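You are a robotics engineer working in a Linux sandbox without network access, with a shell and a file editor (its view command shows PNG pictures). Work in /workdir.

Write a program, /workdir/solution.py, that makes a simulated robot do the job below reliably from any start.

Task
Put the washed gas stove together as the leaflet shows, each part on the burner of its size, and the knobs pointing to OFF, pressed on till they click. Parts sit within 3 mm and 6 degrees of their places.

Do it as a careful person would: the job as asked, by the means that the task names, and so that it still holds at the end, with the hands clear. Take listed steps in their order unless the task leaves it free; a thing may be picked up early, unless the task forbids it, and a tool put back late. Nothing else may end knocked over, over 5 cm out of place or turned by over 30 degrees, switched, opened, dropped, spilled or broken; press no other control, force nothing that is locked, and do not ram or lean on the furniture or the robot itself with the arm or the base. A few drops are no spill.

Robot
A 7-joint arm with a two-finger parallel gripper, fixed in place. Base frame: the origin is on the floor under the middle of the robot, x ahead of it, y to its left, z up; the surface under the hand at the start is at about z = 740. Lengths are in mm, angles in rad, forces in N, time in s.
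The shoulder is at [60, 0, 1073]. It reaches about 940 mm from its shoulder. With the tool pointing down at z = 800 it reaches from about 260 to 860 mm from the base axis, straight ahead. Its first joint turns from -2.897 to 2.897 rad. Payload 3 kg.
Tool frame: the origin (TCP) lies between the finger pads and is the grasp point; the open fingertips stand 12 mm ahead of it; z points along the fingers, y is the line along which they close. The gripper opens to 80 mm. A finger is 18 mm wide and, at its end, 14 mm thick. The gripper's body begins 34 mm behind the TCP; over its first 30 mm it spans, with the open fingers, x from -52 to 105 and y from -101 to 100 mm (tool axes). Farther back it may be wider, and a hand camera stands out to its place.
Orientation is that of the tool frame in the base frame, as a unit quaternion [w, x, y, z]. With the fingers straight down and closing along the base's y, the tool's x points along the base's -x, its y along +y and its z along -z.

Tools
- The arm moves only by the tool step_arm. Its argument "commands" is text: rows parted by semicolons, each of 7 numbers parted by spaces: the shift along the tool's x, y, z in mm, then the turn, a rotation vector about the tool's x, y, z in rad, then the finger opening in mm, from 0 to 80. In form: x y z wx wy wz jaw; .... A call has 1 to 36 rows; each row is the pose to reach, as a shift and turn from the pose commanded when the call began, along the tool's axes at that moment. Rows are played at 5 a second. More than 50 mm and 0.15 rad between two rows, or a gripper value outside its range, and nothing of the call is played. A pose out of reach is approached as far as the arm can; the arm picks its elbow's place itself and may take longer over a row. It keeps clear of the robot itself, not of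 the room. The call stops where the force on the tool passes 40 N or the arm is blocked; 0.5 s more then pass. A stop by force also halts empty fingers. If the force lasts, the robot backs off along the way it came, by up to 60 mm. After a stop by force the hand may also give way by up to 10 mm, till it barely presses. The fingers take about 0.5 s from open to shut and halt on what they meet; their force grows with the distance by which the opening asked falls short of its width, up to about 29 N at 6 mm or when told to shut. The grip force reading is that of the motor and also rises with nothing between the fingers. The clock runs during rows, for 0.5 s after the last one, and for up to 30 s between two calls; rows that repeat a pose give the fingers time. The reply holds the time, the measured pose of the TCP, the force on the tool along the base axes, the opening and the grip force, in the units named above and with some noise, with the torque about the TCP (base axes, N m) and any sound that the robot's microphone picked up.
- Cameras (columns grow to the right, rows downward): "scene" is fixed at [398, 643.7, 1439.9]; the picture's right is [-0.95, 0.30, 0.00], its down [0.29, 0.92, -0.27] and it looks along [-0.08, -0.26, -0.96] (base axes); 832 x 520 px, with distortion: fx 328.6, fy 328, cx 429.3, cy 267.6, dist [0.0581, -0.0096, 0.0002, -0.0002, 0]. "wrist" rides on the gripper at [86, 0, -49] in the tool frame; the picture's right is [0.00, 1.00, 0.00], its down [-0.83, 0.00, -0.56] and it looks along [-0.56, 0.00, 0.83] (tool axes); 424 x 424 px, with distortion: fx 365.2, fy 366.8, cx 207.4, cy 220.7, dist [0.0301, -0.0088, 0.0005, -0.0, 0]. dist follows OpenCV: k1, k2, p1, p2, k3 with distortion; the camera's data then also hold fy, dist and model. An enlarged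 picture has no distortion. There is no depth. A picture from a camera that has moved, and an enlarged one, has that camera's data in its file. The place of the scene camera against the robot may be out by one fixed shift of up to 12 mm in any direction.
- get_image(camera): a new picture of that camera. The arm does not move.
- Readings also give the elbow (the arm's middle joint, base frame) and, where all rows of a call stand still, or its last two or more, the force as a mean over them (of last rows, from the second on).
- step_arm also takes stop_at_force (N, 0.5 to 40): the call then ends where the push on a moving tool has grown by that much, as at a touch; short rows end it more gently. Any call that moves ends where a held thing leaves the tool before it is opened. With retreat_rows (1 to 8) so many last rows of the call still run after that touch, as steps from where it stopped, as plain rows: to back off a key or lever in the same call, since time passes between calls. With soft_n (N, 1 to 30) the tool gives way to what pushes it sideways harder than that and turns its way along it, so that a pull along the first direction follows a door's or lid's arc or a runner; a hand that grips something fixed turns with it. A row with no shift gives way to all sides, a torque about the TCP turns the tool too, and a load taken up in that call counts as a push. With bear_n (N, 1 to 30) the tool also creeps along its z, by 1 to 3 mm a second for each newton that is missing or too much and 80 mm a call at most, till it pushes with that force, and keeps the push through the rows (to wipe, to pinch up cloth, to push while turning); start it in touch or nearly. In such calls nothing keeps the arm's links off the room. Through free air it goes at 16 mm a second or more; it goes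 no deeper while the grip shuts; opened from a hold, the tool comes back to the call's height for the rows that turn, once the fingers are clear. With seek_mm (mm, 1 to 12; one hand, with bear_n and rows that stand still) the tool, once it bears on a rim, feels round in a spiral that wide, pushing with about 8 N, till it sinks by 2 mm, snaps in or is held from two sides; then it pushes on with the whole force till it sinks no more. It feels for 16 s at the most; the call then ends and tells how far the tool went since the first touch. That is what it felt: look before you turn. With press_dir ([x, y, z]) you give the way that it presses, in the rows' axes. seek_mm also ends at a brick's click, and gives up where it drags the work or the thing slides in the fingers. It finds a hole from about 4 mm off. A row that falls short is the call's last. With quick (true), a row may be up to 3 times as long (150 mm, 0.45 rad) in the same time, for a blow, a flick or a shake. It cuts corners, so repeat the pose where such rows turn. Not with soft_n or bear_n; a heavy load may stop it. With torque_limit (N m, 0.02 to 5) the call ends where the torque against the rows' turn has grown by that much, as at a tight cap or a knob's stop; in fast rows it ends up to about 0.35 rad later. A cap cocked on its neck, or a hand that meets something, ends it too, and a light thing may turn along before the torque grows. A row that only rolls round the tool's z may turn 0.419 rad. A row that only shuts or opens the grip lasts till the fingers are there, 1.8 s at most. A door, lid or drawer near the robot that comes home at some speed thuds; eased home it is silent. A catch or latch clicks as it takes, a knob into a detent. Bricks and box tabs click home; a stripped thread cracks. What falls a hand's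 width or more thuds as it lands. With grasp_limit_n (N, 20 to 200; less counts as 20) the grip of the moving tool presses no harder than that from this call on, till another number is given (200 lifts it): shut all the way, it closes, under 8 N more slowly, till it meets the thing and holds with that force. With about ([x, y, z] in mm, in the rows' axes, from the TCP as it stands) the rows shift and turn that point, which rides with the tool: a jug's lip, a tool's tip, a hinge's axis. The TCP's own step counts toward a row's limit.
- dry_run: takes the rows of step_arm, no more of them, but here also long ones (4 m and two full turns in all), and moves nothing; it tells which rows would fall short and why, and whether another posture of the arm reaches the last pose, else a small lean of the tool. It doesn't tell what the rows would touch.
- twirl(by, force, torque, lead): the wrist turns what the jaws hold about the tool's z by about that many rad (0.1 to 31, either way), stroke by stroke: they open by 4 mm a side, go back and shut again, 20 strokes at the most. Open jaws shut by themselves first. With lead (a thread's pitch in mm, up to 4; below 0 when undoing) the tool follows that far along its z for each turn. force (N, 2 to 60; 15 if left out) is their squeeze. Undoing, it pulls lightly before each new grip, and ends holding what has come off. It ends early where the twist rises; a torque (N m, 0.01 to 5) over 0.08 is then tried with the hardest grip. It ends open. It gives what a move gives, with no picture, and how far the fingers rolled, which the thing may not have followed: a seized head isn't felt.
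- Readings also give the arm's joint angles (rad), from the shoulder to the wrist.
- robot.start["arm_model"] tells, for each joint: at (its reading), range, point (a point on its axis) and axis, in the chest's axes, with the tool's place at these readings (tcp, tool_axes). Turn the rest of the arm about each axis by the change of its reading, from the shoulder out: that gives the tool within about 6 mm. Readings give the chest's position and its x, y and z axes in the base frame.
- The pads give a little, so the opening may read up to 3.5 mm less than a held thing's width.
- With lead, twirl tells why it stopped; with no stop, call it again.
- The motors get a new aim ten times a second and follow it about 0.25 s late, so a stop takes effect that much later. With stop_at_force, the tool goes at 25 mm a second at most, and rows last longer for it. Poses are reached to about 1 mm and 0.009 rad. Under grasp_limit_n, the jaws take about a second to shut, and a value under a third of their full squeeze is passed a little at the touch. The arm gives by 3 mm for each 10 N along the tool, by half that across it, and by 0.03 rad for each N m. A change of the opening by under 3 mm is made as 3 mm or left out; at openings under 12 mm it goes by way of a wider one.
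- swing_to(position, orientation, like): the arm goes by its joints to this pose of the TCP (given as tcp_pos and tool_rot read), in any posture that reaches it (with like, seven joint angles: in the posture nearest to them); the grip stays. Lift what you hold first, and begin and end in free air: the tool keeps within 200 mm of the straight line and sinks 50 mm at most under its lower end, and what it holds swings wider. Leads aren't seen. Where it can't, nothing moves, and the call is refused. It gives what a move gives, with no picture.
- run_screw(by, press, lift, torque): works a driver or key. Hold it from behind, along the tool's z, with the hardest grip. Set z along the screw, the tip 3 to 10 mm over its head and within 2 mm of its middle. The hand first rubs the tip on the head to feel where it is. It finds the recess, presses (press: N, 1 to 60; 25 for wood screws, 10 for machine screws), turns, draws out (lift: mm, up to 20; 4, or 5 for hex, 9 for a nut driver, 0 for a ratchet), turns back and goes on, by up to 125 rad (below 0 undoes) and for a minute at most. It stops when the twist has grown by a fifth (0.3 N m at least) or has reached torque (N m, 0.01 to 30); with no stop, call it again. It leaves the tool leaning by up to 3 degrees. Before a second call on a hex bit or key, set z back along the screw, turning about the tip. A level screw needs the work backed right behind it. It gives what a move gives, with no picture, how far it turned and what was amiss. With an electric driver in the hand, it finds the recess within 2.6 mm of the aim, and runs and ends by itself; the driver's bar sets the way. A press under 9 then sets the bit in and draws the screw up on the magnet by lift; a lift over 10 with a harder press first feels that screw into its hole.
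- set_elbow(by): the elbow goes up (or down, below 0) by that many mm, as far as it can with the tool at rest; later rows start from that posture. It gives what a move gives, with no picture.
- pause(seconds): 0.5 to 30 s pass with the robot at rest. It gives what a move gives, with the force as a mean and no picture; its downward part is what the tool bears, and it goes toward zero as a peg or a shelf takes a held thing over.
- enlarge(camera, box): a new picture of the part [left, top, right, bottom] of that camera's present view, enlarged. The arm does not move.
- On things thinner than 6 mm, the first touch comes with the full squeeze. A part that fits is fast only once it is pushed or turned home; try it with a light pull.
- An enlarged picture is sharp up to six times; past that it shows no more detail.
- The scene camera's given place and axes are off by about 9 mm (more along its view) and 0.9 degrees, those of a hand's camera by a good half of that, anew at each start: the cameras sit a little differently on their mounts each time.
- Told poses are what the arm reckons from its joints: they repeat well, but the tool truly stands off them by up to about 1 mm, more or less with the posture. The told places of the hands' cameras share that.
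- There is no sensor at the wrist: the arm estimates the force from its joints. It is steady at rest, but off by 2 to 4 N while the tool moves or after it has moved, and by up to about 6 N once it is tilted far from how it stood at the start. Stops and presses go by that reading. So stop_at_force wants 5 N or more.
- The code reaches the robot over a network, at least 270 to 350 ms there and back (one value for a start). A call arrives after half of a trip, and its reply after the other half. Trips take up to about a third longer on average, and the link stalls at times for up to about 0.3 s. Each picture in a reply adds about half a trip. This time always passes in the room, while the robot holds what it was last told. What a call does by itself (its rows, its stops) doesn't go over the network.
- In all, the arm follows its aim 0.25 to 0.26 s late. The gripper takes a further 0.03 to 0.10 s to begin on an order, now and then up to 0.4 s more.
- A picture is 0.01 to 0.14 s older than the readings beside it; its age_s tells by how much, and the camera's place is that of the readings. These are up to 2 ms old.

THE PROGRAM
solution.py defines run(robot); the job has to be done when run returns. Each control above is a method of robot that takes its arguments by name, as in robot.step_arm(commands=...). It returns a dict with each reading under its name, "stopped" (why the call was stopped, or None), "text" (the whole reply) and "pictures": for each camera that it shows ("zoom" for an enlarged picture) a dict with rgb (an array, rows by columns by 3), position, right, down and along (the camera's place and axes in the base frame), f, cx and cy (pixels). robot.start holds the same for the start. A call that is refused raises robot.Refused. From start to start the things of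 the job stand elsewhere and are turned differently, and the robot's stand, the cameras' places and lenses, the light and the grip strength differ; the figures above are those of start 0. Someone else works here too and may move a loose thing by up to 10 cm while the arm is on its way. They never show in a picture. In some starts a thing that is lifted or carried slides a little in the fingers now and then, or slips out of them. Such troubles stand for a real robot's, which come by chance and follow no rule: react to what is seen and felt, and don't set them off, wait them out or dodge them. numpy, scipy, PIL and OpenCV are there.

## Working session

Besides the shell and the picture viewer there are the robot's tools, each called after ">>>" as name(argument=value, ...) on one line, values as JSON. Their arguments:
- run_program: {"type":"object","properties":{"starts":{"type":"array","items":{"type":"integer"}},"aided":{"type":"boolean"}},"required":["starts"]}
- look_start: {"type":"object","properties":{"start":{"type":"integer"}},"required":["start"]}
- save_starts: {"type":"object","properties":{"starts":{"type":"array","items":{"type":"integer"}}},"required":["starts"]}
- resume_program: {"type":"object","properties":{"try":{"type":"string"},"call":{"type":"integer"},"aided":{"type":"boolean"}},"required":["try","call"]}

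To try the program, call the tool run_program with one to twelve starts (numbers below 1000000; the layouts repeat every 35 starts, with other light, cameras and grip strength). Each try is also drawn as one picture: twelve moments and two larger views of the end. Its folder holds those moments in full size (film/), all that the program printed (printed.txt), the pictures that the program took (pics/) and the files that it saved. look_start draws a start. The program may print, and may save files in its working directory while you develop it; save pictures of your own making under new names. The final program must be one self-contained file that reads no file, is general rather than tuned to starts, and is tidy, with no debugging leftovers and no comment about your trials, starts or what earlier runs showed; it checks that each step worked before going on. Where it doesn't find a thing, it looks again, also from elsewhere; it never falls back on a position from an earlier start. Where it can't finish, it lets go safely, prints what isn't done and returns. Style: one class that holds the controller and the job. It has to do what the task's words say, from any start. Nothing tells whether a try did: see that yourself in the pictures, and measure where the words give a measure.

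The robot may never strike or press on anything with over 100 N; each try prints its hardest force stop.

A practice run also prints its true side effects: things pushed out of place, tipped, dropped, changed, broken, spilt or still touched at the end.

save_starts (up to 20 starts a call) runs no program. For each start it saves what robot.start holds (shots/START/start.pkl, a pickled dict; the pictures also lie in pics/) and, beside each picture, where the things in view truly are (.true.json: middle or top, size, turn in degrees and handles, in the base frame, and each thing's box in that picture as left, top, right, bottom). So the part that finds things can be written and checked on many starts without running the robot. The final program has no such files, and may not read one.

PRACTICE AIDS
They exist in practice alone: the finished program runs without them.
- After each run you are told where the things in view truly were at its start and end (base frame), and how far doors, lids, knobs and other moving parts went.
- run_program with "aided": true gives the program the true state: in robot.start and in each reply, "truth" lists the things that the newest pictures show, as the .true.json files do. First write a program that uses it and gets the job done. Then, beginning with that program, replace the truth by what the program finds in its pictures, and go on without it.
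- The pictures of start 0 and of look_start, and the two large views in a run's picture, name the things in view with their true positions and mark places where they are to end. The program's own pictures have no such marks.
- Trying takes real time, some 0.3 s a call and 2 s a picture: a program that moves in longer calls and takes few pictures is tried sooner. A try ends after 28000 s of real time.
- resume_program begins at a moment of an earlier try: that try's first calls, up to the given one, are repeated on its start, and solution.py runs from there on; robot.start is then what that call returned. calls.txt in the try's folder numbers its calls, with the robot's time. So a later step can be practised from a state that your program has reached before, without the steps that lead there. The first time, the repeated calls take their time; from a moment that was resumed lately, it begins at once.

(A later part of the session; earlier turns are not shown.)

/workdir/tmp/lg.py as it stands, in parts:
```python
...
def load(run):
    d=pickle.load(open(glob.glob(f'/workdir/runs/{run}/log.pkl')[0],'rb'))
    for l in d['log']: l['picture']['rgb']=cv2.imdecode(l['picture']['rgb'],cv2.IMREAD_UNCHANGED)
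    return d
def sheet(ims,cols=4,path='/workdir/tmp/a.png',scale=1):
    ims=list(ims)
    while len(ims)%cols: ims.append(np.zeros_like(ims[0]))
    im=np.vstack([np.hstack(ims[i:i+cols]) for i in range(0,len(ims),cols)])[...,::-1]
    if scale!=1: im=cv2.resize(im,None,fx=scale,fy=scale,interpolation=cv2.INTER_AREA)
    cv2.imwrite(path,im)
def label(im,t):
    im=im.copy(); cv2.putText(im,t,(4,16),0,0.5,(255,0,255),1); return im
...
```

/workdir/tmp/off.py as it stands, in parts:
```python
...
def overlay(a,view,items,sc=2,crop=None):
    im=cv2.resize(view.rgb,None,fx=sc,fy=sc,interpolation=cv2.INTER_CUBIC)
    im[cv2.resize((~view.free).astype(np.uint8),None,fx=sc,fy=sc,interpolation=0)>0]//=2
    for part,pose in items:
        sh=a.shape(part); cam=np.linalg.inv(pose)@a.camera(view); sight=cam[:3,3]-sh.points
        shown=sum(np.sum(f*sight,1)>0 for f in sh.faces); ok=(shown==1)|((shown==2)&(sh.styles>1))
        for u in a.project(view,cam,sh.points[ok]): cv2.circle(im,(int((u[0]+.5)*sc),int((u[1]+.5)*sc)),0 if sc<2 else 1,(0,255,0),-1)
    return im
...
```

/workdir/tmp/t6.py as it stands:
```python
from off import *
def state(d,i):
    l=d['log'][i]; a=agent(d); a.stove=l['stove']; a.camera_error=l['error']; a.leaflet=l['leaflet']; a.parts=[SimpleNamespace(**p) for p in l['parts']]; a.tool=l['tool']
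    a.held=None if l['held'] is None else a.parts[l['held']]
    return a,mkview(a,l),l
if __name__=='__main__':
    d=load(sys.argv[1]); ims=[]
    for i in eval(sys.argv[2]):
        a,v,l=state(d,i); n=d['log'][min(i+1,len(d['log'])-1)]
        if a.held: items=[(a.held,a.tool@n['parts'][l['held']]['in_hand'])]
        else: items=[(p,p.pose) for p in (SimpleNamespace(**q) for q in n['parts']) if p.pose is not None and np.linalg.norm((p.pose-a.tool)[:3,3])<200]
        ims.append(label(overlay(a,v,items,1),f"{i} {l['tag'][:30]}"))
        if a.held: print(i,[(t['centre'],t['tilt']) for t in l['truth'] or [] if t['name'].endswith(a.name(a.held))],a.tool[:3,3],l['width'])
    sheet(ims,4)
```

```bash
cd /workdir && cat runs/015*/diag.txt | cut -c1-170
```

```text
calibrated (11, 36, np.float64(0.104)) [-2.25  3.43 11.06 -2.68  5.44 -3.66] stove [471.32 301.16 807.29] -45.02 pics 13
leaflet [-12. 182. -66.] -7 216 missing []
== large drip dish large [537.  34. -58.] call 44
  plan c1.4 lean 9->9 w0 yaw 112->-72
  locate pic 22 q 0.91 moved [0.2 0.3 0.2] vs truth [-0.2 -0.7  1.7] tilt 0.2/0 dyaw 0.0
  load pic 23 True w 0.0 q 0.48/0.92 off [-8.2  0.9 -0.8] [0.4 0.4 0. ] vs truth [-0.2 -0.7  2.6] tilt 0.4/1 dyaw 0.0
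  load pic 24 True w 0.0 q 0.95/0.95 off [-8.2  1.6 -0.9] [0.3 0.6 0. ] vs truth [ 0.4 -0.1  2.4] tilt 0.2/1 dyaw 0.0
    put err [0.4 0.  3.5] F [ 0.5 -1.2  0.5] w 0.0
  locate pic 25 q 0.81 moved [ 0.  -0.2  0.1] vs truth [0.2 0.2 1.4] tilt 0.2/0 dyaw 0.0
  misplacement [0.2 0.1 0.2 0. ]
  SEATED vs truth [0.2 0.4 1.3] tilt 0.0/0 dyaw 0.0
== small drip dish small [ 537. -121.  -58.] call 62
  plan c0.8 lean 9->9 w0 yaw 137->-27
  locate pic 26 q 0.92 moved [ 0.3 -0.   0. ] vs truth [ 0.2 -0.4  1.5] tilt 0.2/0 dyaw 0.0
  load pic 27 True w 2.3 q 0.94/0.94 off [ 2.4 -0.4  2. ] [-0.   0.9  0.2] vs truth [0.7 0.5 1.8] tilt 1.0/2 dyaw 0.0
  load pic 28 True w 2.3 q 0.89/0.89 off [ 2.4 -0.1  2.2] [-0.5  1.3  0.2] vs truth [0.4 0.3 2.2] tilt 0.7/2 dyaw 0.0
    put err [0.1 0.1 2.5] F [ 0.4 -0.9  2.9] w 2.3
  locate pic 29 q 0.82 moved [-0.3 -0.1  0.5] vs truth [1.1 0.  1.8] tilt 0.1/0 dyaw 0.0
  misplacement [0.3 0.5 0.1 0. ]
  SEATED vs truth [1.3 0.2 1.3] tilt 0.0/0 dyaw 0.0
== medium drip dish medium [ 381. -166.  -58.] call 80
  plan c0.6 lean 9->9 w0 yaw 15->3
  locate pic 30 q 0.93 moved [0.6 0.1 0. ] vs truth [0.4 0.2 1.5] tilt 0.1/0 dyaw 0.0
  load pic 31 True w 0.0 q 0.70/0.90 off [ 6.5 -1.5  0.1] [-0.6 -0.2  0.1] vs truth [-0.7 -0.5  2.5] tilt 0.5/1 dyaw 0.0
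  load pic 32 True w 0.0 q 0.89/0.89 off [ 7.  -1.1  0.4] [-0.7  0.3  0.1] vs truth [-0.7 -0.6  2.6] tilt 0.6/1 dyaw 0.0
    put err [-0.   0.1  4. ] F [1.2 0.  4. ] w 0.0
  locate pic 33 q 0.87 moved [ 1.6  0.2 -0.3] vs truth [1.  0.1 1. ] tilt 0.3/0 dyaw 0.0
  misplacement [ 1.6 -0.3  0.3  0. ]
  SEATED vs truth [-0.5 -0.1  1.3] tilt 0.0/0 dyaw 0.0
== large burner crown large [-400.   99.  -58.] call 98
  plan c2.7 lean 20->20 w64 yaw -58->-86
  locate pic 34 q 0.97 moved [-0.   0.1 -0.3] vs truth [0.7 0.3 1.1] tilt 0.1/0 dyaw 0.0
  load pic 35 True w 63.2 q 0.99/0.99 off [0.4 0.1 0.4] [-0.   0.1  0.3] vs truth [ 0.8 -0.1  1.7] tilt 0.1/0 dyaw 0.0
  load pic 36 True w 63.2 q 0.97/0.97 off [0.8 0.2 0.5] [-0.1  0.1  0.3] vs truth [ 0.9 -0.3  1.2] tilt 0.3/0 dyaw 0.0
    put err [ 0.8 -0.1  2.9] F [-0.1 -1.1  2.3] w 63.2
  locate pic 37 q 0.98 moved [ 1.   0.1 -0. ] vs truth [1.2 0.5 1.2] tilt 0.3/0 dyaw 0.0
  misplacement [ 1.  -0.   0.3  0. ]
  SEATED vs truth [0.2 0.4 1.3] tilt 0.0/0 dyaw 0.0
== small burner crown small [-410. -161.  -58.] call 116
  plan c1.8 lean 10->10 w44 yaw 1->-36
  locate pic 38 q 0.96 moved [0.1 0.1 0.2] vs truth [0.6 0.7 1.1] tilt 0.2/0 dyaw 0.0
  load pic 39 True w 43.0 q 0.99/0.99 off [ 0.7 -0.  -0.6] [-0.2 -0.1 -0. ] vs truth [0.6 0.3 1.1] tilt 0.4/0 dyaw 0.0
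  load pic 40 True w 43.0 q 0.95/0.95 off [ 0.5  0.  -1.1] [-0.4 -0.1 -0. ] vs truth [0.4 0.1 1. ] tilt 0.1/0 dyaw 0.0
    put err [-0.1  0.1  3.7] F [-0.8  0.3  2.6] w 42.8
  locate pic 41 q 0.96 moved [-0.4  0.4  0.1] vs truth [0.9 0.6 1.4] tilt 0.3/0 dyaw 0.0
  misplacement [0.6 0.1 0.3 0. ]
  SEATED vs truth [1.3 0.2 1.3] tilt 0.0/0 dyaw 0.0
== medium burner crown medium [-322. -195.  -59.] call 134
  plan c2.2 lean 10->10 w54 yaw 37->-4
  locate pic 42 q 0.95 moved [-0.6  0.1  0.7] vs truth [0.5 0.2 1.3] tilt 0.1/0 dyaw 0.0
  load pic 43 True w 51.1 q 0.99/0.99 off [ 0.4 -0.2  0. ] [ 0.2 -0.  -0.1] vs truth [ 0.3 -0.   1.6] tilt 0.1/0 dyaw 0.0
  load pic 44 True w 51.1 q 0.98/0.98 off [ 0.   0.  -0.3] [ 0.2 -0.1 -0.1] vs truth [-0.  -0.2  1.9] tilt 0.2/0 dyaw 0.0
    put err [ 0.2 -0.2  3.6] F [-1.4 -0.7  3.6] w 51.1
  locate pic 45 q 0.96 moved [-0.1  0.3  0.2] vs truth [0.4 0.3 1.5] tilt 0.2/0 dyaw 0.0
  misplacement [0.4 0.2 0.2 0. ]
  SEATED vs truth [ 0.5 -0.1  1.3] tilt 0.0/0 dyaw 0.0
== large burner cap large [415.   4. -58.] call 152
  plan c2.3 lean 0->0 w66 yaw 14->20
  locate pic 46 q 0.92 moved [0.3 0.2 0.4] vs truth [ 0.8 -0.6  1.7] tilt 0.0/0 dyaw 0.0
  load pic 47 True w 64.9 q 0.91/0.91 off [-0.1 -0.1 -0.1] [ 0.2 -0.2 -0.1] vs truth [0.9 0.4 0.9] tilt 0.0/0 dyaw 0.0
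  load pic 48 True w 64.9 q 0.24/0.72 off [-3.1 -0.3 -0. ] [-1.8  7.9 -0.1] vs truth [2.1 3.9 1.1] tilt 8.4/0 dyaw 0.0
    put err [-0.3  0.7 11.4] F [-0.6 -0.6  3.3] w 64.9
  load pic 49 True w 64.9 q 0.54/0.59 off [-3.1 -0.3 -0. ] [-1.8  7.9 -0.1] vs truth [2.  4.2 2.2] tilt 0.5/8 dyaw 0.0
    put err [ 0.2  0.2 10.6] F [-1.6  0.5  0. ] w 64.6
  load pic 50 True w 64.6 q 0.65/0.65 off [-3.7  0.5 -0.4] [-2.1  8.3 -0.1] vs truth [1.5 5.  2.6] tilt 0.8/1 dyaw 0.0
    put err [-0.1 -0.7 10.2] F [-2.  -1.8  2.1] w 64.6
  load pic 51 True w 64.6 q 0.63/0.63 off [-4.1  1.1 -0.6] [-2.4  8.6 -0.1] vs truth [0.9 5.2 2.5] tilt 0.1/1 dyaw 0.0
    put err [-0.1  0.4 10.6] F [-1.4 -1.1  3.4] w 64.6
  load pic 52 True w 64.6 q 0.68/0.68 off [-4.7  1.1 -0.9] [-2.4  9.  -0.1] vs truth [1.5 6.1 3.1] tilt 0.7/1 dyaw 0.0
    put err [ 0.6  0.2 10.9] F [ 0.3 -0.1  2.5] w 64.6
  load pic 53 True w 64.6 q 0.63/0.67 off [-4.8  1.1 -1. ] [-2.3  9.2 -0.1] vs truth [0.5 6.2 2.8] tilt 0.2/1 dyaw 0.0
    put err [-0.1 -0.1 10.8] F [ 0.  -1.6  2.1] w 64.6
  load pic 54 True w 64.6 q 0.76/0.76 off [-4.6  1.2 -0.9] [-2.3  9.1 -0.1] vs truth [1.1 6.2 2.9] tilt 0.3/1 dyaw 0.0
    put err [-0.4  0.1 10.4] F [ 0.4 -1.9  3.3] w 64.6
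  load pic 55 True w 64.6 q 0.71/0.71 off [-5.3  1.2 -1.4] [-2.4  9.6 -0.1] vs truth [0.8 6.4 3.4] tilt 0.7/2 dyaw 0.0
    put err [ 0.5  0.1 11.4] F [-1.  -1.8  3.7] w 64.6
  load pic 56 True w 64.6 q 0.71/0.71 off [-5.3  1.1 -1.4] [-2.3  9.7 -0.1] vs truth [0.6 6.4 3.2] tilt 0.2/1 dyaw 0.0
    put err [ 0.2 -0.  11.5] F [-1.5 -1.5  4.1] w 64.6
  load pic 57 True w 64.6 q 0.67/0.71 off [-5.3  1.  -1.5] [-2.3  9.8 -0.1] vs truth [1.1 6.8 3.7] tilt 0.4/1 dyaw 0.0
    put err [-0.1  0.5 11.5] F [-0.3  0.1  2.6] w 64.6
  load pic 58 True w 64.6 q 0.69/0.69 off [-5.3  0.9 -1.5] [-2.2  9.9 -0.1] vs truth [1.7 6.6 3.9] tilt 0.4/1 dyaw 0.0
    put err [ 0.3 -0.5 11.6] F [-0.4 -1.5  2.9] w 64.6
  locate pic 59 q 0.77 moved [ 3.  -4.6  3.5] vs truth [0.6 0.6 0.2] tilt 7.3/9 dyaw 0.0
  misplacement [5.5 3.5 7.3 0. ]
  NOT SEATED vs truth [-1.8  4.4 -3.2] tilt 0.0/9 dyaw 0.0
  plan c2.3 lean 3->10 w66 yaw 79->80
  locate pic 60 q 0.69 moved [-2.8  1.5 -0. ] vs truth [-2.5  3.  -0. ] tilt 15.0/9 dyaw 0.0
  plan c2.4 lean 5->10 w66 yaw 64->95
  locate pic 61 q 0.79 moved [ 1.1 -0.1 -0.5] vs truth [-1.4  2.9 -0.5] tilt 14.7/9 dyaw 0.0
  load pic 62 True w 65.1 q 0.60/0.68 off [-2.6 -0.9 -0.4] [ 0.5 -0.6  0. ] vs truth [-2.4  5.8 -1.1] tilt 13.9/9 dyaw 0.0
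  load pic 63 True w 65.1 q 0.68/0.77 off [-1.2 -0.9 -1.9] [-0.8 -0.1  0. ] vs truth [-3.8  3.4  2. ] tilt 1.4/6 dyaw 0.0
    put err [ 0.   0.  10.6] F [-0.5 -0.6  2.2] w 65.1
  load pic 64 True w 65.1 q 0.55/0.61 off [-2.7  1.2 -3. ] [1.3 4.2 1.1] vs truth [-5.8  3.   3. ] tilt 4.7/3 dyaw 0.0
    put err [-0.1 -0.4 12.2] F [-0.5 -1.6  4. ] w 65.1
  load pic 65 True w 65.1 q 0.58/0.76 off [-2.7 -0.8 -2.7] [-1.9 -0.6  0. ] vs truth [-5.4  4.1  3.5] tilt 5.6/4 dyaw 0.0
    put err [ 0.9 -0.  11.8] F [-0.4 -1.3  2.7] w 65.1
  load pic 66 True w 65.1 q 0.66/0.67 off [-2.6 -1.5 -2.8] [-1.8 -0.3  0. ] vs truth [-4.7  4.   2.6] tilt 0.3/4 dyaw 0.0
    put err [-0.6  0.5 11. ] F [-0.3  0.2  0.4] w 65.1
  load pic 67 True w 65.1 q 0.45/0.51 off [-2.6 -1.5 -2.8] [-1.8 -0.3  0. ] vs truth [-5.1  4.3  3. ] tilt 0.2/3 dyaw 0.0
    put err [-0.1 -0.3 10.9] F [-0.9 -2.2  2.6] w 65.1
  load pic 68 True w 65.1 q 0.35/0.53 off [-2.6 -1.5 -2.8] [-1.8 -0.3  0. ] vs truth [-4.7  4.6  2.5] tilt 0.5/4 dyaw 0.0
    put err [ 0.3  0.2 11.4] F [-0.3 -0.3  1.4] w 65.1
  load pic 69 True w 65.1 q 0.38/0.54 off [-2.6 -1.5 -2.8] [-1.8 -0.3  0. ] vs truth [-4.5  4.4  3.5] tilt 0.1/3 dyaw 0.0
    put err [ 0.2  0.5 11.3] F [-0.4 -1.   1. ] w 65.1
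  load pic 70 True w 65.1 q 0.33/0.50 off [-2.6 -1.5 -2.8] [-1.8 -0.3  0. ] vs truth [-4.5  4.6  2.5] tilt 0.1/3 dyaw 0.0
    put err [-0.3  0.1  9.7] F [-0.8 -1.   2.6] w 65.1
  load pic 71 True w 65.1 q 0.36/0.68 off [-0.8 -1.3 -3.6] [-8.9  4.5  0. ] vs truth [-3.6  3.8  3. ] tilt 8.6/5 dyaw 0.0
    put err [-0.4  0.  11.7] F [-0.3 -0.5  4.3] w 65.1
  load pic 72 True w 65.1 q 0.34/0.57 off [-0.8 -1.3 -3.6] [-8.9  4.5  0. ] vs truth [-3.3  3.9  3.9] tilt 0.2/2 dyaw 0.0
    put err [ 0.5 -0.1 11.9] F [-1.4  0.5  2.2] w 65.1
  load pic 73 True w 65.1 q 0.44/0.57 off [-0.8 -1.3 -3.6] [-8.9  4.5  0. ] vs truth [-4.1  3.6  4.5] tilt 0.4/2 dyaw 0.0
    put err [-0.5 -0.1 12. ] F [-1.4 -1.3  2.2] w 65.1
  locate pic 74 q 0.79 moved [ 3.7 -3.3  2.9] vs truth [-0.5  0.5 -0.4] tilt 4.8/9 dyaw 0.0
  misplacement [5.  2.9 4.8 0. ]
  NOT SEATED vs truth [-3.8  3.4 -3.2] tilt 0.0/9 dyaw 0.0
  plan c2.1 lean 5->0 w66 yaw 79->80
  locate pic 75 q 0.83 moved [-1.   1.4 -0.2] vs truth [-2.7  2.6 -0.7] tilt 15.2/9 dyaw 0.0
  plan c2.3 lean 5->10 w66 yaw 93->95
  locate pic 76 q 0.84 moved [-0.4 -0.8 -0.1] vs truth [-3.1  1.8 -0.8] tilt 15.0/9 dyaw 0.0
  load pic 77 True w 65.1 q 0.67/0.67 off [-1.2  0.2 -0.8] [-0.6  0.6 -0.1] vs truth [-4.9  2.2 -0.7] tilt 15.6/9 dyaw 0.0
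  load pic 78 True w 65.1 q 0.71/0.71 off [-1.4  0.1 -1.1] [-1.   0.7 -0.1] vs truth [-5.1  2.9  1.4] tilt 0.7/7 dyaw 0.0
    put err [-0.3  0.4  9.2] F [-0.5 -2.7  2.2] w 65.1
  load pic 79 True w 65.1 q 0.52/0.52 off [-1.4  0.1 -1.1] [-1.   0.7 -0.1] vs truth [-4.4  2.4  1. ] tilt 0.2/0 dyaw 0.0
    put err [-0.4 -0.1  9. ] F [ 1.  -2.2  2.5] w 65.1
  load pic 80 True w 65.1 q 0.38/0.53 off [-1.4  0.1 -1.1] [-1.   0.7 -0.1] vs truth [-4.5  2.8  1.7] tilt 0.2/0 dyaw 0.0
    put err [0.6 0.  8.9] F [-0.2 -2.   1.2] w 65.1
  load pic 81 True w 65.1 q 0.38/0.52 off [-1.4  0.1 -1.1] [-1.   0.7 -0.1] vs truth [-4.7  2.8  0.8] tilt 0.2/0 dyaw 0.0
    put err [-0.1 -0.3  9. ] F [-0.6 -1.   3.5] w 65.1
  load pic 82 True w 65.1 q 0.41/0.54 off [-1.4  0.1 -1.1] [-1.   0.7 -0.1] vs truth [-4.9  2.9  1.1] tilt 0.1/0 dyaw 0.0
    put err [-0.2 -0.1  8.8] F [-0.5 -0.9  2.7] w 65.1
  load pic 83 True w 65.1 q 0.35/0.53 off [-1.4  0.1 -1.1] [-1.   0.7 -0.1] vs truth [-5.4  3.3  1.6] tilt 0.1/0 dyaw 0.0
    put err [-0.   0.3  8.7] F [-0.4 -1.5  1.9] w 65.1
  load pic 84 True w 65.1 q 0.41/0.60 off [-1.4  0.1 -1.1] [-1.   0.7 -0.1] vs truth [-5.2  2.7  0.6] tilt 0.5/0 dyaw 0.0
    put err [0.3 0.1 8.7] F [ 0.  -2.   1.7] w 65.1
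  load pic 85 True w 65.1 q 0.36/0.57 off [-1.4  0.1 -1.1] [-1.   0.7 -0.1] vs truth [-4.6  3.1  0.8] tilt 0.5/1 dyaw 0.0
    put err [-0.8  0.5  6.7] F [-0.6 -0.5  2.1] w 65.1
  locate pic 86 q 0.74 moved [-1.1  1.6  1.8] vs truth [-1.9  2.1  3.5] tilt 6.8/0 dyaw 0.0
  misplacement [2.  1.8 6.8 0. ]
  NOT SEATED vs truth [0.2 0.4 1.8] tilt 0.0/0 dyaw 0.0
  plan c2.3 lean 3->10 w66 yaw 123->125
  locate pic 87 q 0.62 moved [-5.8 -3.  -6.1] vs truth [-6.7 -1.  -2.5] tilt 0.5/0 dyaw 0.0
  plan c4.1 lean 0->0 w66 yaw 139->140
  locate pic 88 q 0.80 moved [ 3.7 -0.2  1.8] vs truth [-3.9 -1.5 -0.8] tilt 6.9/0 dyaw 0.0
  plan c3.2 lean 10->10 w66 yaw 33->35
  locate pic 89 q 0.69 moved [4.3 2.3 1.1] vs truth [1.2 1.2 0.4] tilt 0.4/0 dyaw 0.0
  load pic 90 True w 64.6 q 0.36/0.71 off [-2.4  0.6  1.2] [-8.2 -0.3  0.2] vs truth [-0.2  4.7 -1.2] tilt 8.6/0 dyaw 0.0
  load pic 91 True w 64.6 q 0.73/0.73 off [-2.6  0.6  1. ] [-8.3 -0.3  0.2] vs truth [-0.5  4.4 -1.1] tilt 0.4/8 dyaw 0.0
    put err [0.2 0.1 9.6] F [-0.2 -1.7  0.4] w 64.6
  load pic 92 True w 64.6 q 0.59/0.69 off [-0.   0.9  0.4] [-8.8 -0.5  0.2] vs truth [-0.9  2.7  0.2] tilt 0.5/9 dyaw 0.0
    put err [-1.4  0.3  6.2] F [-1.9 -1.   0.7] w 64.6
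  locate pic 93 q 0.57 moved [ 2.8 -0.3  5.9] vs truth [0.6 1.6 7.5] tilt 11.2/0 dyaw 0.0
  misplacement [ 2.8  5.9 11.2  0. ]
  NOT SEATED vs truth [-0.8  1.4  1.8] tilt 0.0/0 dyaw 0.0
  plan c2.2 lean 11->0 w66 yaw 110->110
  locate pic 94 q 0.82 moved [-2.  -1.3 -5.9] vs truth [-0.2 -0.2  1.7] tilt 0.7/0 dyaw 0.0
  plan c3.1 lean 1->0 w66 yaw 110->110
  locate pic 95 q 0.80 moved [-2.9  0.8 -1.7] vs truth [-3.9  1.  -0. ] tilt 7.4/0 dyaw 0.0
  load pic 96 True w 64.6 q 0.70/0.70 off [-0.6  0.2 -0.5] [-0.2  0.2  0.3] vs truth [-3.9  0.6  0.7] tilt 7.6/0 dyaw 0.0
  load pic 97 True w 64.6 q 0.76/0.76 off [-0.9  0.1 -1. ] [-0.5  0.2  0.3] vs truth [-4.   0.8  0.8] tilt 0.5/7 dyaw 0.0
    put err [-0.3  0.7  9.7] F [-0.4 -2.3  2. ] w 64.4
  load pic 98 True w 64.4 q 0.52/0.73 off [ 2.   0.8 -1.2] [-2.6 -7.4  0.2] vs truth [-2.8 -0.2  1.8] tilt 7.9/3 dyaw 0.0
    put err [-0.4 -0.5 11.1] F [-0.2 -0.9  0.2] w 64.4
  load pic 99 True w 64.4 q 0.78/0.78 off [ 1.3  0.6 -1.3] [-2.6 -7.7  0.2] vs truth [-2.9  0.2  2.4] tilt 0.3/9 dyaw 0.0
    put err [-0.3 -0.5 10.4] F [-0.6 -1.9  2.2] w 64.4
  load pic 100 True w 64.4 q 0.70/0.70 off [ 0.8  0.7 -1.6] [-2.5 -8.1  0.2] vs truth [-3.5  0.1  2.2] tilt 0.6/8 dyaw 0.0
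    put err [0.1 0.3 8.7] F [-0.3 -1.5  0.9] w 64.6
  load pic 101 True w 64.6 q 0.70/0.70 off [ 0.6  0.5 -2. ] [-2.3 -8.2  0.3] vs truth [-2.8  0.3  3.1] tilt 0.3/7 dyaw 0.0
    put err [-0.1 -0.3 11.5] F [ 0.1 -0.1  0.9] w 64.4
  load pic 102 True w 64.4 q 0.56/0.60 off [ 0.6  0.5 -2. ] [-2.3 -8.2  0.3] vs truth [-3.6  0.3  2.7] tilt 0.4/3 dyaw 0.0
    put err [-0.  -0.2 11.1] F [-0.2 -1.2  2.1] w 64.4
  load pic 103 True w 64.4 q 0.56/0.62 off [-0.9 -1.6 -2.8] [  2.8 -10.5  -0.2] vs truth [-4.4  1.8  3.5] tilt 5.3/3 dyaw 0.0
    put err [ 0.5  0.2 12.5] F [ 0.5 -1.3  2.3] w 64.4
  load pic 104 True w 64.4 q 0.63/0.67 off [-1.1 -2.  -2.9] [  2.6 -10.8  -0.2] vs truth [-4.1  2.8  3.9] tilt 0.4/5 dyaw 0.0
    put err [-0.7  0.5  7.2] F [-0.4 -2.5  2.7] w 64.4
  load pic 105 True w 64.4 q 0.60/0.69 off [ 0.8 -2.2 -4.1] [  2.1 -12.   -0.3] vs truth [-3.1  2.3  4.5] tilt 1.2/4 dyaw 0.0
    put err [ 0.4 -0.1 12.6] F [ 0.  -0.5  1.6] w 64.4
  load pic 106 True w 64.4 q 0.63/0.65 off [ 0.8 -2.3 -4. ] [  2.1 -12.2  -0.3] vs truth [-2.3  2.9  4.9] tilt 0.3/5 dyaw 0.0
    put err [-0.5  0.6 11.7] F [-0.3 -0.5  2.2] w 64.4
  load pic 107 True w 64.4 q 0.54/0.54 off [ 0.8 -2.3 -4. ] [  2.1 -12.2  -0.3] vs truth [-2.3  2.6  4.6] tilt 0.4/3 dyaw 0.0
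    put err [-0.5 -0.4 12. ] F [-1.1 -2.   2.4] w 64.4
  locate pic 108 q 0.70 moved [ 1.5 -4.7  4.9] vs truth [-3.9  0.9  0.5] tilt 15.3/9 dyaw 0.0
  misplacement [ 4.9  4.9 15.3  0. ]
  NOT SEATED vs truth [-3.8  4.4 -4.2] tilt 0.0/9 dyaw 0.0
  plan c2.4 lean 6->10 w66 yaw 94->95
  locate pic 109 q 0.85 moved [ 1.3  1.5 -1.4] vs truth [-2.6  2.4 -0.9] tilt 15.5/9 dyaw 0.0
  load pic 110 True w 64.9 q 0.78/0.78 off [-0.8  0.7 -0.7] [ 0.1 -0.1 -0.2] vs truth [-4.3  1.5  0.3] tilt 15.5/9 dyaw 0.0
  load pic 111 True w 64.9 q 0.80/0.80 off [-0.8  0.2 -1.2] [ 0.4 -0.1 -0.2] vs truth [-3.5  1.6  2.1] tilt 0.4/7 dyaw 0.0
    put err [0.4 0.7 9.8] F [-0.4 -0.7  0.8] w 64.9
  load pic 112 True w 64.9 q 0.35/0.59 off [-0.8  0.2 -1.2] [ 0.4 -0.1 -0.2] vs truth [-3.7  1.9  1.9] tilt 0.2/1 dyaw 0.0
    put err [-0.2 -0.1  9.8] F [-1.3 -2.   1.6] w 64.9
  load pic 113 True w 64.9 q 0.35/0.59 off [-0.8  0.2 -1.2] [ 0.4 -0.1 -0.2] vs truth [-3.7  2.2  2.7] tilt 0.2/1 dyaw 0.0
    put err [-0.3 -0.3  9.5] F [-0.8 -1.5  2. ] w 64.9
  load pic 114 True w 64.9 q 0.33/0.57 off [-0.8  0.2 -1.2] [ 0.4 -0.1 -0.2] vs truth [-3.5  1.5  2.3] tilt 0.3/2 dyaw 0.0
    put err [-1.   0.7  8. ] F [-1.5 -1.   1.9] w 64.9
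  load pic 115 True w 64.9 q 0.24/0.61 off [ 1.2  0.3 -2.4] [-3.3 -7.1 -0.1] vs truth [-2.9  1.5  3.3] tilt 8.1/2 dyaw 0.0
    put err [ 0.5 -0.  11.3] F [-0.4 -2.   2.3] w 64.9
  load pic 116 True w 64.9 q 0.53/0.55 off [ 1.2  0.3 -2.4] [-3.3 -7.1 -0.1] vs truth [-2.   0.5  3.1] tilt 0.1/1 dyaw 0.0
    put err [ 0.2 -0.5 11.1] F [-1.9 -0.7  2.6] w 64.9
  load pic 117 True w 64.9 q 0.48/0.55 off [ 1.2  0.3 -2.4] [-3.3 -7.1 -0.1] vs truth [-2.4  1.   3.7] tilt 0.1/1 dyaw 0.0
    put err [ 0.4  0.4 11. ] F [-0.9 -0.8  2.3] w 64.9
  load pic 118 True w 64.9 q 0.34/0.54 off [ 1.2  0.3 -2.4] [-3.3 -7.1 -0.1] vs truth [-2.6  0.7  3.6] tilt 0.2/1 dyaw 0.0
    put err [-0.5 -0.4  5.8] F [1.5 0.7 2.5] w 64.9
  locate pic 119 q 0.71 moved [-0.5  0.2 -0.2] vs truth [-0.3  0.6  1.6] tilt 0.5/0 dyaw 0.0
  misplacement [ 0.6 -0.2  0.5  0. ]
  SEATED vs truth [0.2 0.4 1.8] tilt 0.0/0 dyaw 0.0
== small burner cap small [330.  74. -58.] call 495
  plan c2.5 lean 10->10 w46 yaw -10->-81
  locate pic 120 q 0.90 moved [ 1.5  0.2 -1.2] vs truth [1.5 0.  0.3] tilt 0.3/0 dyaw 0.0
  load pic 121 True w 44.6 q 0.99/0.99 off [ 0.1  0.1 -0.7] [-0.  -0.2  0. ] vs truth [ 1.  -0.4  0.3] tilt 0.3/0 dyaw 0.0
  load pic 122 True w 44.6 q 0.35/0.95 off [-4.1  0.6 -0.8] [-0.2  8.6  0. ] vs truth [ 5.5 -3.9 -1.1] tilt 9.0/0 dyaw 0.0
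    put err [0.4 0.3 8.9] F [ 0.8 -1.   1.8] w 44.6
  load pic 123 True w 44.6 q 0.90/0.90 off [-4.1  0.5 -0.8] [-0.2  8.6  0. ] vs truth [ 4.9 -4.6 -0.1] tilt 0.4/9 dyaw 0.0
    put err [-0.8 -0.2  8.8] F [-0.5 -1.   2.3] w 44.6
  load pic 124 True w 44.6 q 0.94/0.94 off [-3.8  0.6 -0.7] [-0.2  8.6  0. ] vs truth [ 5.1 -4.8  0.3] tilt 0.3/9 dyaw 0.0
    put err [ 0.8 -0.3  8.6] F [-0.2 -0.9  3. ] w 44.6
  load pic 125 True w 44.6 q 0.92/0.92 off [-3.7  0.5 -0.6] [-0.2  8.6  0. ] vs truth [ 4.8 -4.2  0.3] tilt 0.2/9 dyaw 0.0
    put err [ 0.  -0.1  8.4] F [-0.7 -1.6  2.5] w 44.6
  load pic 126 True w 44.6 q 0.95/0.95 off [-3.8  0.7 -0.7] [-0.2  8.6  0. ] vs truth [ 4.8 -4.4  0.2] tilt 0.4/9 dyaw 0.0
    put err [-0.  -0.5  8.8] F [-1.1 -1.8  2.3] w 44.6
  load pic 127 True w 44.6 q 0.96/0.96 off [-3.7  0.4 -0.7] [-0.2  8.6  0. ] vs truth [ 5.7 -4.1 -0.5] tilt 0.4/9 dyaw 0.0
    put err [-0.1  0.6  8.8] F [-0.2 -1.7  4.1] w 44.6
  load pic 128 True w 44.6 q 0.97/0.97 off [-3.8  0.4 -0.8] [-0.2  8.7  0. ] vs truth [ 5.1 -4.4 -0.3] tilt 0.2/9 dyaw 0.0
    put err [-0.1  0.5  8.7] F [-1.4 -1.3  2.4] w 44.6
  load pic 129 True w 44.6 q 0.92/0.92 off [-3.7  0.5 -0.7] [-0.2  8.7  0. ] vs truth [ 5.1 -3.9 -0.2] tilt 0.2/9 dyaw 0.0
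    put err [-0.2 -0.1  8.7] F [-0.4 -0.4  2.2] w 44.6
  load pic 130 True w 44.6 q 0.92/0.92 off [-3.8  0.4 -0.8] [-0.2  8.8  0. ] vs truth [ 5.3 -5.  -0.4] tilt 0.1/9 dyaw 0.0
    put err [-0.1  0.1  8.6] F [-0.1  0.2  1.7] w 44.6
  load pic 131 True w 44.6 q 0.98/0.98 off [-3.7  0.3 -0.8] [-0.1  8.8  0. ] vs truth [ 5.  -4.3 -0.2] tilt 0.1/9 dyaw 0.0
    put err [-0.4 -0.2  8.6] F [-1.8 -0.6  1.6] w 44.6
  load pic 132 True w 44.6 q 0.93/0.93 off [-3.8  0.4 -0.9] [-0.2  8.9  0. ] vs truth [ 5.3 -4.  -0.1] tilt 0.0/9 dyaw 0.0
    put err [0.  0.  8.5] F [-1.  -1.8  1.9] w 44.6
  locate pic 133 q 0.61 moved [ 0.7 -0.5 -0.8] vs truth [ 1.  -0.3  1. ] tilt 0.1/0 dyaw 0.0
  misplacement [ 0.9 -0.8  0.1  0. ]
  SEATED vs truth [0.3 0.2 1.8] tilt 0.0/0 dyaw 0.0
== medium burner cap medium [321. -23. -58.] call 564
  plan c2.5 lean 10->10 w56 yaw 115->71
  locate pic 134 q 0.74 moved [-0.2  0.2 -0.4] vs truth [-0.5 -0.2  1.4] tilt 0.4/0 dyaw 0.0
  load pic 135 True w 54.7 q 0.62/0.62 off [ 0.5 -0.3 -0.5] [ 0.2  0.5 -0.1] vs truth [ 0.5 -0.4  1.1] tilt 0.9/1 dyaw 0.0
  load pic 136 True w 54.7 q 0.54/0.65 off [-6.4 -1.8 -1.2] [ 2.5 -4.8 -1.1] vs truth [1.  6.7 3.1] tilt 5.8/1 dyaw 0.0
    put err [ 0.4  0.5 11.6] F [-1.5 -0.3  3.9] w 54.7
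  load pic 137 True w 54.7 q 0.55/0.65 off [ 0.6 -0.1 -1. ] [ 0.3  0.2 -0.1] vs truth [ 0.  -0.4  1.5] tilt 5.8/6 dyaw 0.0
    put err [ 0.  -0.3  3.7] F [ 0.  -0.5  4. ] w 54.7
  locate pic 138 q 0.62 moved [ 1.9  1.9 -0.8] vs truth [-0.  -1.5  0.2] tilt 25.6/0 dyaw 0.0
  misplacement [ 2.6 -0.8 25.6  0. ]
  NOT SEATED vs truth [-1.5 -0.1  1.8] tilt 0.0/0 dyaw 0.0
  plan c5.1 lean 17->10 w56 yaw 42->41
  locate pic 139 q 0.71 moved [ 0.  -1.2  0.7] vs truth [0.3 0.5 1.6] tilt 0.9/0 dyaw 0.0
  plan c3.1 lean 1->0 w56 yaw 56->56
  locate pic 140 q 0.62 moved [-0.2  0.  -0.9] vs truth [0.1 0.5 0.7] tilt 0.9/0 dyaw 0.0
  load pic 141 True w 54.5 q 0.53/0.58 off [ 0.1 -0.   0.4] [-0.1  0.1  0.2] vs truth [-0.1  0.3  0.4] tilt 0.9/0 dyaw 0.0
  load pic 142 True w 54.5 q 0.62/0.62 off [-0.3 -0.3 -0.4] [0.3 0.1 0.2] vs truth [1.  0.2 0.5] tilt 0.7/1 dyaw 0.0
    put err [-0.   0.1  2.6] F [0.3 0.3 2.2] w 54.5
  locate pic 143 q 0.57 moved [-0.2  0.2 -0.8] vs truth [0.3 0.1 1. ] tilt 0.0/0 dyaw 0.0
  misplacement [ 0.3 -0.8  0.   0. ]
  SEATED vs truth [ 0.5 -0.1  1.8] tilt 0.0/0 dyaw 0.0
== pan support large [-530.   54.  -58.] call 607
  plan c0.2 lean 1->0 w6 yaw 38->128
  locate pic 144 q 0.69 moved [-0.  -0.2  0. ] vs truth [1.3 0.  1.4] tilt 1.2/0 dyaw -0.2
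  load pic 145 True w 6.9 q 0.67/0.67 off [ 0.1 -0.3  1. ] [-0.8  0.6  0.3] vs truth [ 0.7 -0.2  1.2] tilt 0.2/0 dyaw 0.0
  load pic 146 True w 6.9 q 0.61/0.63 off [0.3 0.1 0.8] [-0.7  0.4  0.4] vs truth [ 0.5 -0.7  1.1] tilt 0.2/0 dyaw -0.1
    put err [ 0.1 -0.1  2.5] F [ 3.1 -1.3  3.8] w 6.9
  locate pic 147 q 0.66 moved [-0.8  0.2 -0.3] vs truth [ 0.4 -0.5  0.9] tilt 0.2/0 dyaw -0.5
  misplacement [ 0.8 -0.3  0.2  0.5]
  SEATED vs truth [ 1.2 -0.6  1.3] tilt 0.0/0 dyaw -0.0
== pan support small [-530. -116.  -59.] call 625
  plan c0.4 lean 0->0 w6 yaw 176->146
  locate pic 148 q 0.74 moved [ 0.  -0.7  0.5] vs truth [0.8 0.3 1.1] tilt 1.1/0 dyaw -0.1
  load pic 149 True w 6.9 q 0.66/0.66 off [-0.2  0.4 -1. ] [-0.2  0.3  0.2] vs truth [ 0.6 -0.4  1.5] tilt 1.1/0 dyaw 0.2
  load pic 150 True w 6.9 q 0.66/0.66 off [ 0.7  0.1 -0.6] [ 0.5 -0.2 -0.1] vs truth [-0.1 -0.6  1.1] tilt 1.1/2 dyaw -0.3
    put err [-0.2  0.6  3.2] F [-1.2 -2.   0.8] w 6.9
  locate pic 151 q 0.65 moved [-0.6  1.  -0.6] vs truth [-0.2  0.   0.7] tilt 0.3/0 dyaw 0.2
  misplacement [ 1.1 -0.6  0.3  0.3]
  SEATED vs truth [ 0.3 -0.8  1.3] tilt 0.0/0 dyaw -0.0
== pan support medium [-365.  -31.  -58.] call 643
  plan c0.3 lean 0->0 w6 yaw 122->75
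  locate pic 152 q 0.78 moved [-0.2 -0.1 -0.2] vs truth [0.6 0.5 0.7] tilt 0.3/0 dyaw -0.0
  load pic 153 True w 6.9 q 0.66/0.66 off [-0.9  0.1  0.2] [-0.   0.1  0.4] vs truth [ 0.8 -0.6  1.1] tilt 0.1/0 dyaw 0.2
  load pic 154 True w 6.9 q 0.68/0.68 off [-0.5 -0.  -0.2] [ 0.1  0.1 -0.1] vs truth [ 0.2 -0.2  0.8] tilt 0.1/0 dyaw -0.4
    put err [ 0.3 -0.3  2.7] F [-1.4 -1.  -0.4] w 6.9
  locate pic 155 q 0.66 moved [ 0.5  0.3 -0.8] vs truth [-0.1  0.2  0.5] tilt 0.2/0 dyaw -0.1
  misplacement [ 0.6 -0.8  0.2  0.1]
  SEATED vs truth [-0.5 -0.1  1.3] tilt 0.0/0 dyaw -0.0
== knob large [349. 151. -58.] call 661
  plan c0.5 lean 6->6 w11 yaw 135->-14
  locate pic 156 q 0.95 moved [-0.5  0.3 -0.6] vs truth [0.4 0.1 1. ] tilt 0.2/0 dyaw 0.4
  load pic 157 True w 11.0 q 0.99/0.99 off [ 0.2 -0.1  0.2] [ 0.  -0.3 -0. ] vs truth [-0.4 -0.2  0.6] tilt 0.1/0 dyaw 0.4
  load pic 158 True w 11.0 q 0.96/0.96 off [ 0.2  0.1 -0. ] [ 0.  -0.3  0. ] vs truth [0.3 0.1 1. ] tilt 0.2/0 dyaw -0.1
    put err [0.1 0.8 4.1] F [ 0.  -1.6  3.1] w 11.0
   ! 680 glide glide ['heard: snap'] [259. 330. 839.]
    press err [-0.1 -0.3  6.2] F [-5.  -6.9 20.7] w 11.0
  locate pic 159 q 0.88 moved [ 0.1  0.2 -0.9] vs truth [ 0.3 -0.3 -0.1] tilt 0.1/0 dyaw -0.1
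  misplacement [ 0.2 -0.9  0.1  0.1]
  SEATED vs truth [ 0.2 -0.5  0.8] tilt 0.0/0 dyaw -0.0
== knob small [-300.  132.  -58.] call 685
  plan c2.6 lean 6->6 w11 yaw 190->12
  locate pic 160 q 0.94 moved [-0.2 -0.3 -1.2] vs truth [ 0.6 -0.6  1. ] tilt 0.3/0 dyaw -0.5
  load pic 161 True w 11.0 q 0.94/0.94 off [-0.9  0.3 -0. ] [-0.1  0.2  0. ] vs truth [ 0.8 -1.4  0.7] tilt 0.3/0 dyaw -0.4
  load pic 162 True w 11.0 q 0.94/0.94 off [-0.9  0.2 -0. ] [-0.1  0.2  0. ] vs truth [0.4 0.3 1.2] tilt 0.2/0 dyaw -0.0
    put err [-0.2  0.4  3.8] F [ 0.3 -1.5  3.6] w 11.0
   ! 707 glide glide ['heard: snap'] [379. 209. 838.]
    press err [ 0.5 -0.2  7.8] F [-6.8 -6.3 27.5] w 11.0
  locate pic 163 q 0.89 moved [ 0.1  0.3 -0.8] vs truth [ 0.5  0.6 -0. ] tilt 0.1/0 dyaw 0.0
  misplacement [ 0.3 -0.8  0.1  0. ]
  SEATED vs truth [0.4 0.3 0.8] tilt 0.0/0 dyaw -0.0
== knob medium [405.  84. -58.] call 712
  plan c0.7 lean 0->0 w11 yaw 25->34
  locate pic 164 q 0.93 moved [ 0.5  0.7 -1. ] vs truth [0.4 0.5 0.5] tilt 0.1/0 dyaw 0.4
  load pic 165 True w 11.0 q 0.94/0.94 off [-0.9  0.3 -0.5] [0.2 0.1 0. ] vs truth [ 0.9 -0.2  0. ] tilt 0.1/0 dyaw 0.4
  load pic 166 True w 11.0 q 0.89/0.89 off [-0.9 -0.  -0.7] [0.2 0.1 0. ] vs truth [0.8 0.3 0.4] tilt 0.3/0 dyaw -0.3
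    put err [0.  0.8 3.4] F [ 1.  -2.3  1.2] w 11.0
   ! 732 glide glide ['heard: snap'] [499.  89. 836.]
    press err [ 0.5 -0.2  7.7] F [-2.4 -3.3 20.7] w 11.0
  locate pic 167 q 0.92 moved [ 0.1  0.5 -0.8] vs truth [0.7 0.5 0. ] tilt 0.1/0 dyaw 0.0
  misplacement [ 0.5 -0.8  0.1  0. ]
  SEATED vs truth [0.5 0.  0.8] tilt 0.0/0 dyaw -0.0
```

```bash
cd /workdir/tmp && export OMP_NUM_THREADS=1 && cat > t7.py <<'EOF'
from t6 import *
d=load(sys.argv[1]); ims=[]
for i in eval(sys.argv[2]):
    a,v,l=state(d,i)
    items=[(a.held,a.tool@a.held.in_hand)] if a.held else [(p,p.pose) for p in a.parts if p.pose is not None and p.kind==sys.argv[3] and np.linalg.norm((p.pose-a.tool)[:3,3])<120]
    v.rgb=(255*(v.rgb/255.)**0.6).astype(np.uint8)
    ims.append(label(overlay(a,v,items,1),f"{i} {l['tag'][:30]}"))
sheet(ims,4)
EOF
python t7.py 015_start16 "[47,48,121,122,135,136,138,59]" "burner cap"
```

```text
(no output)
```

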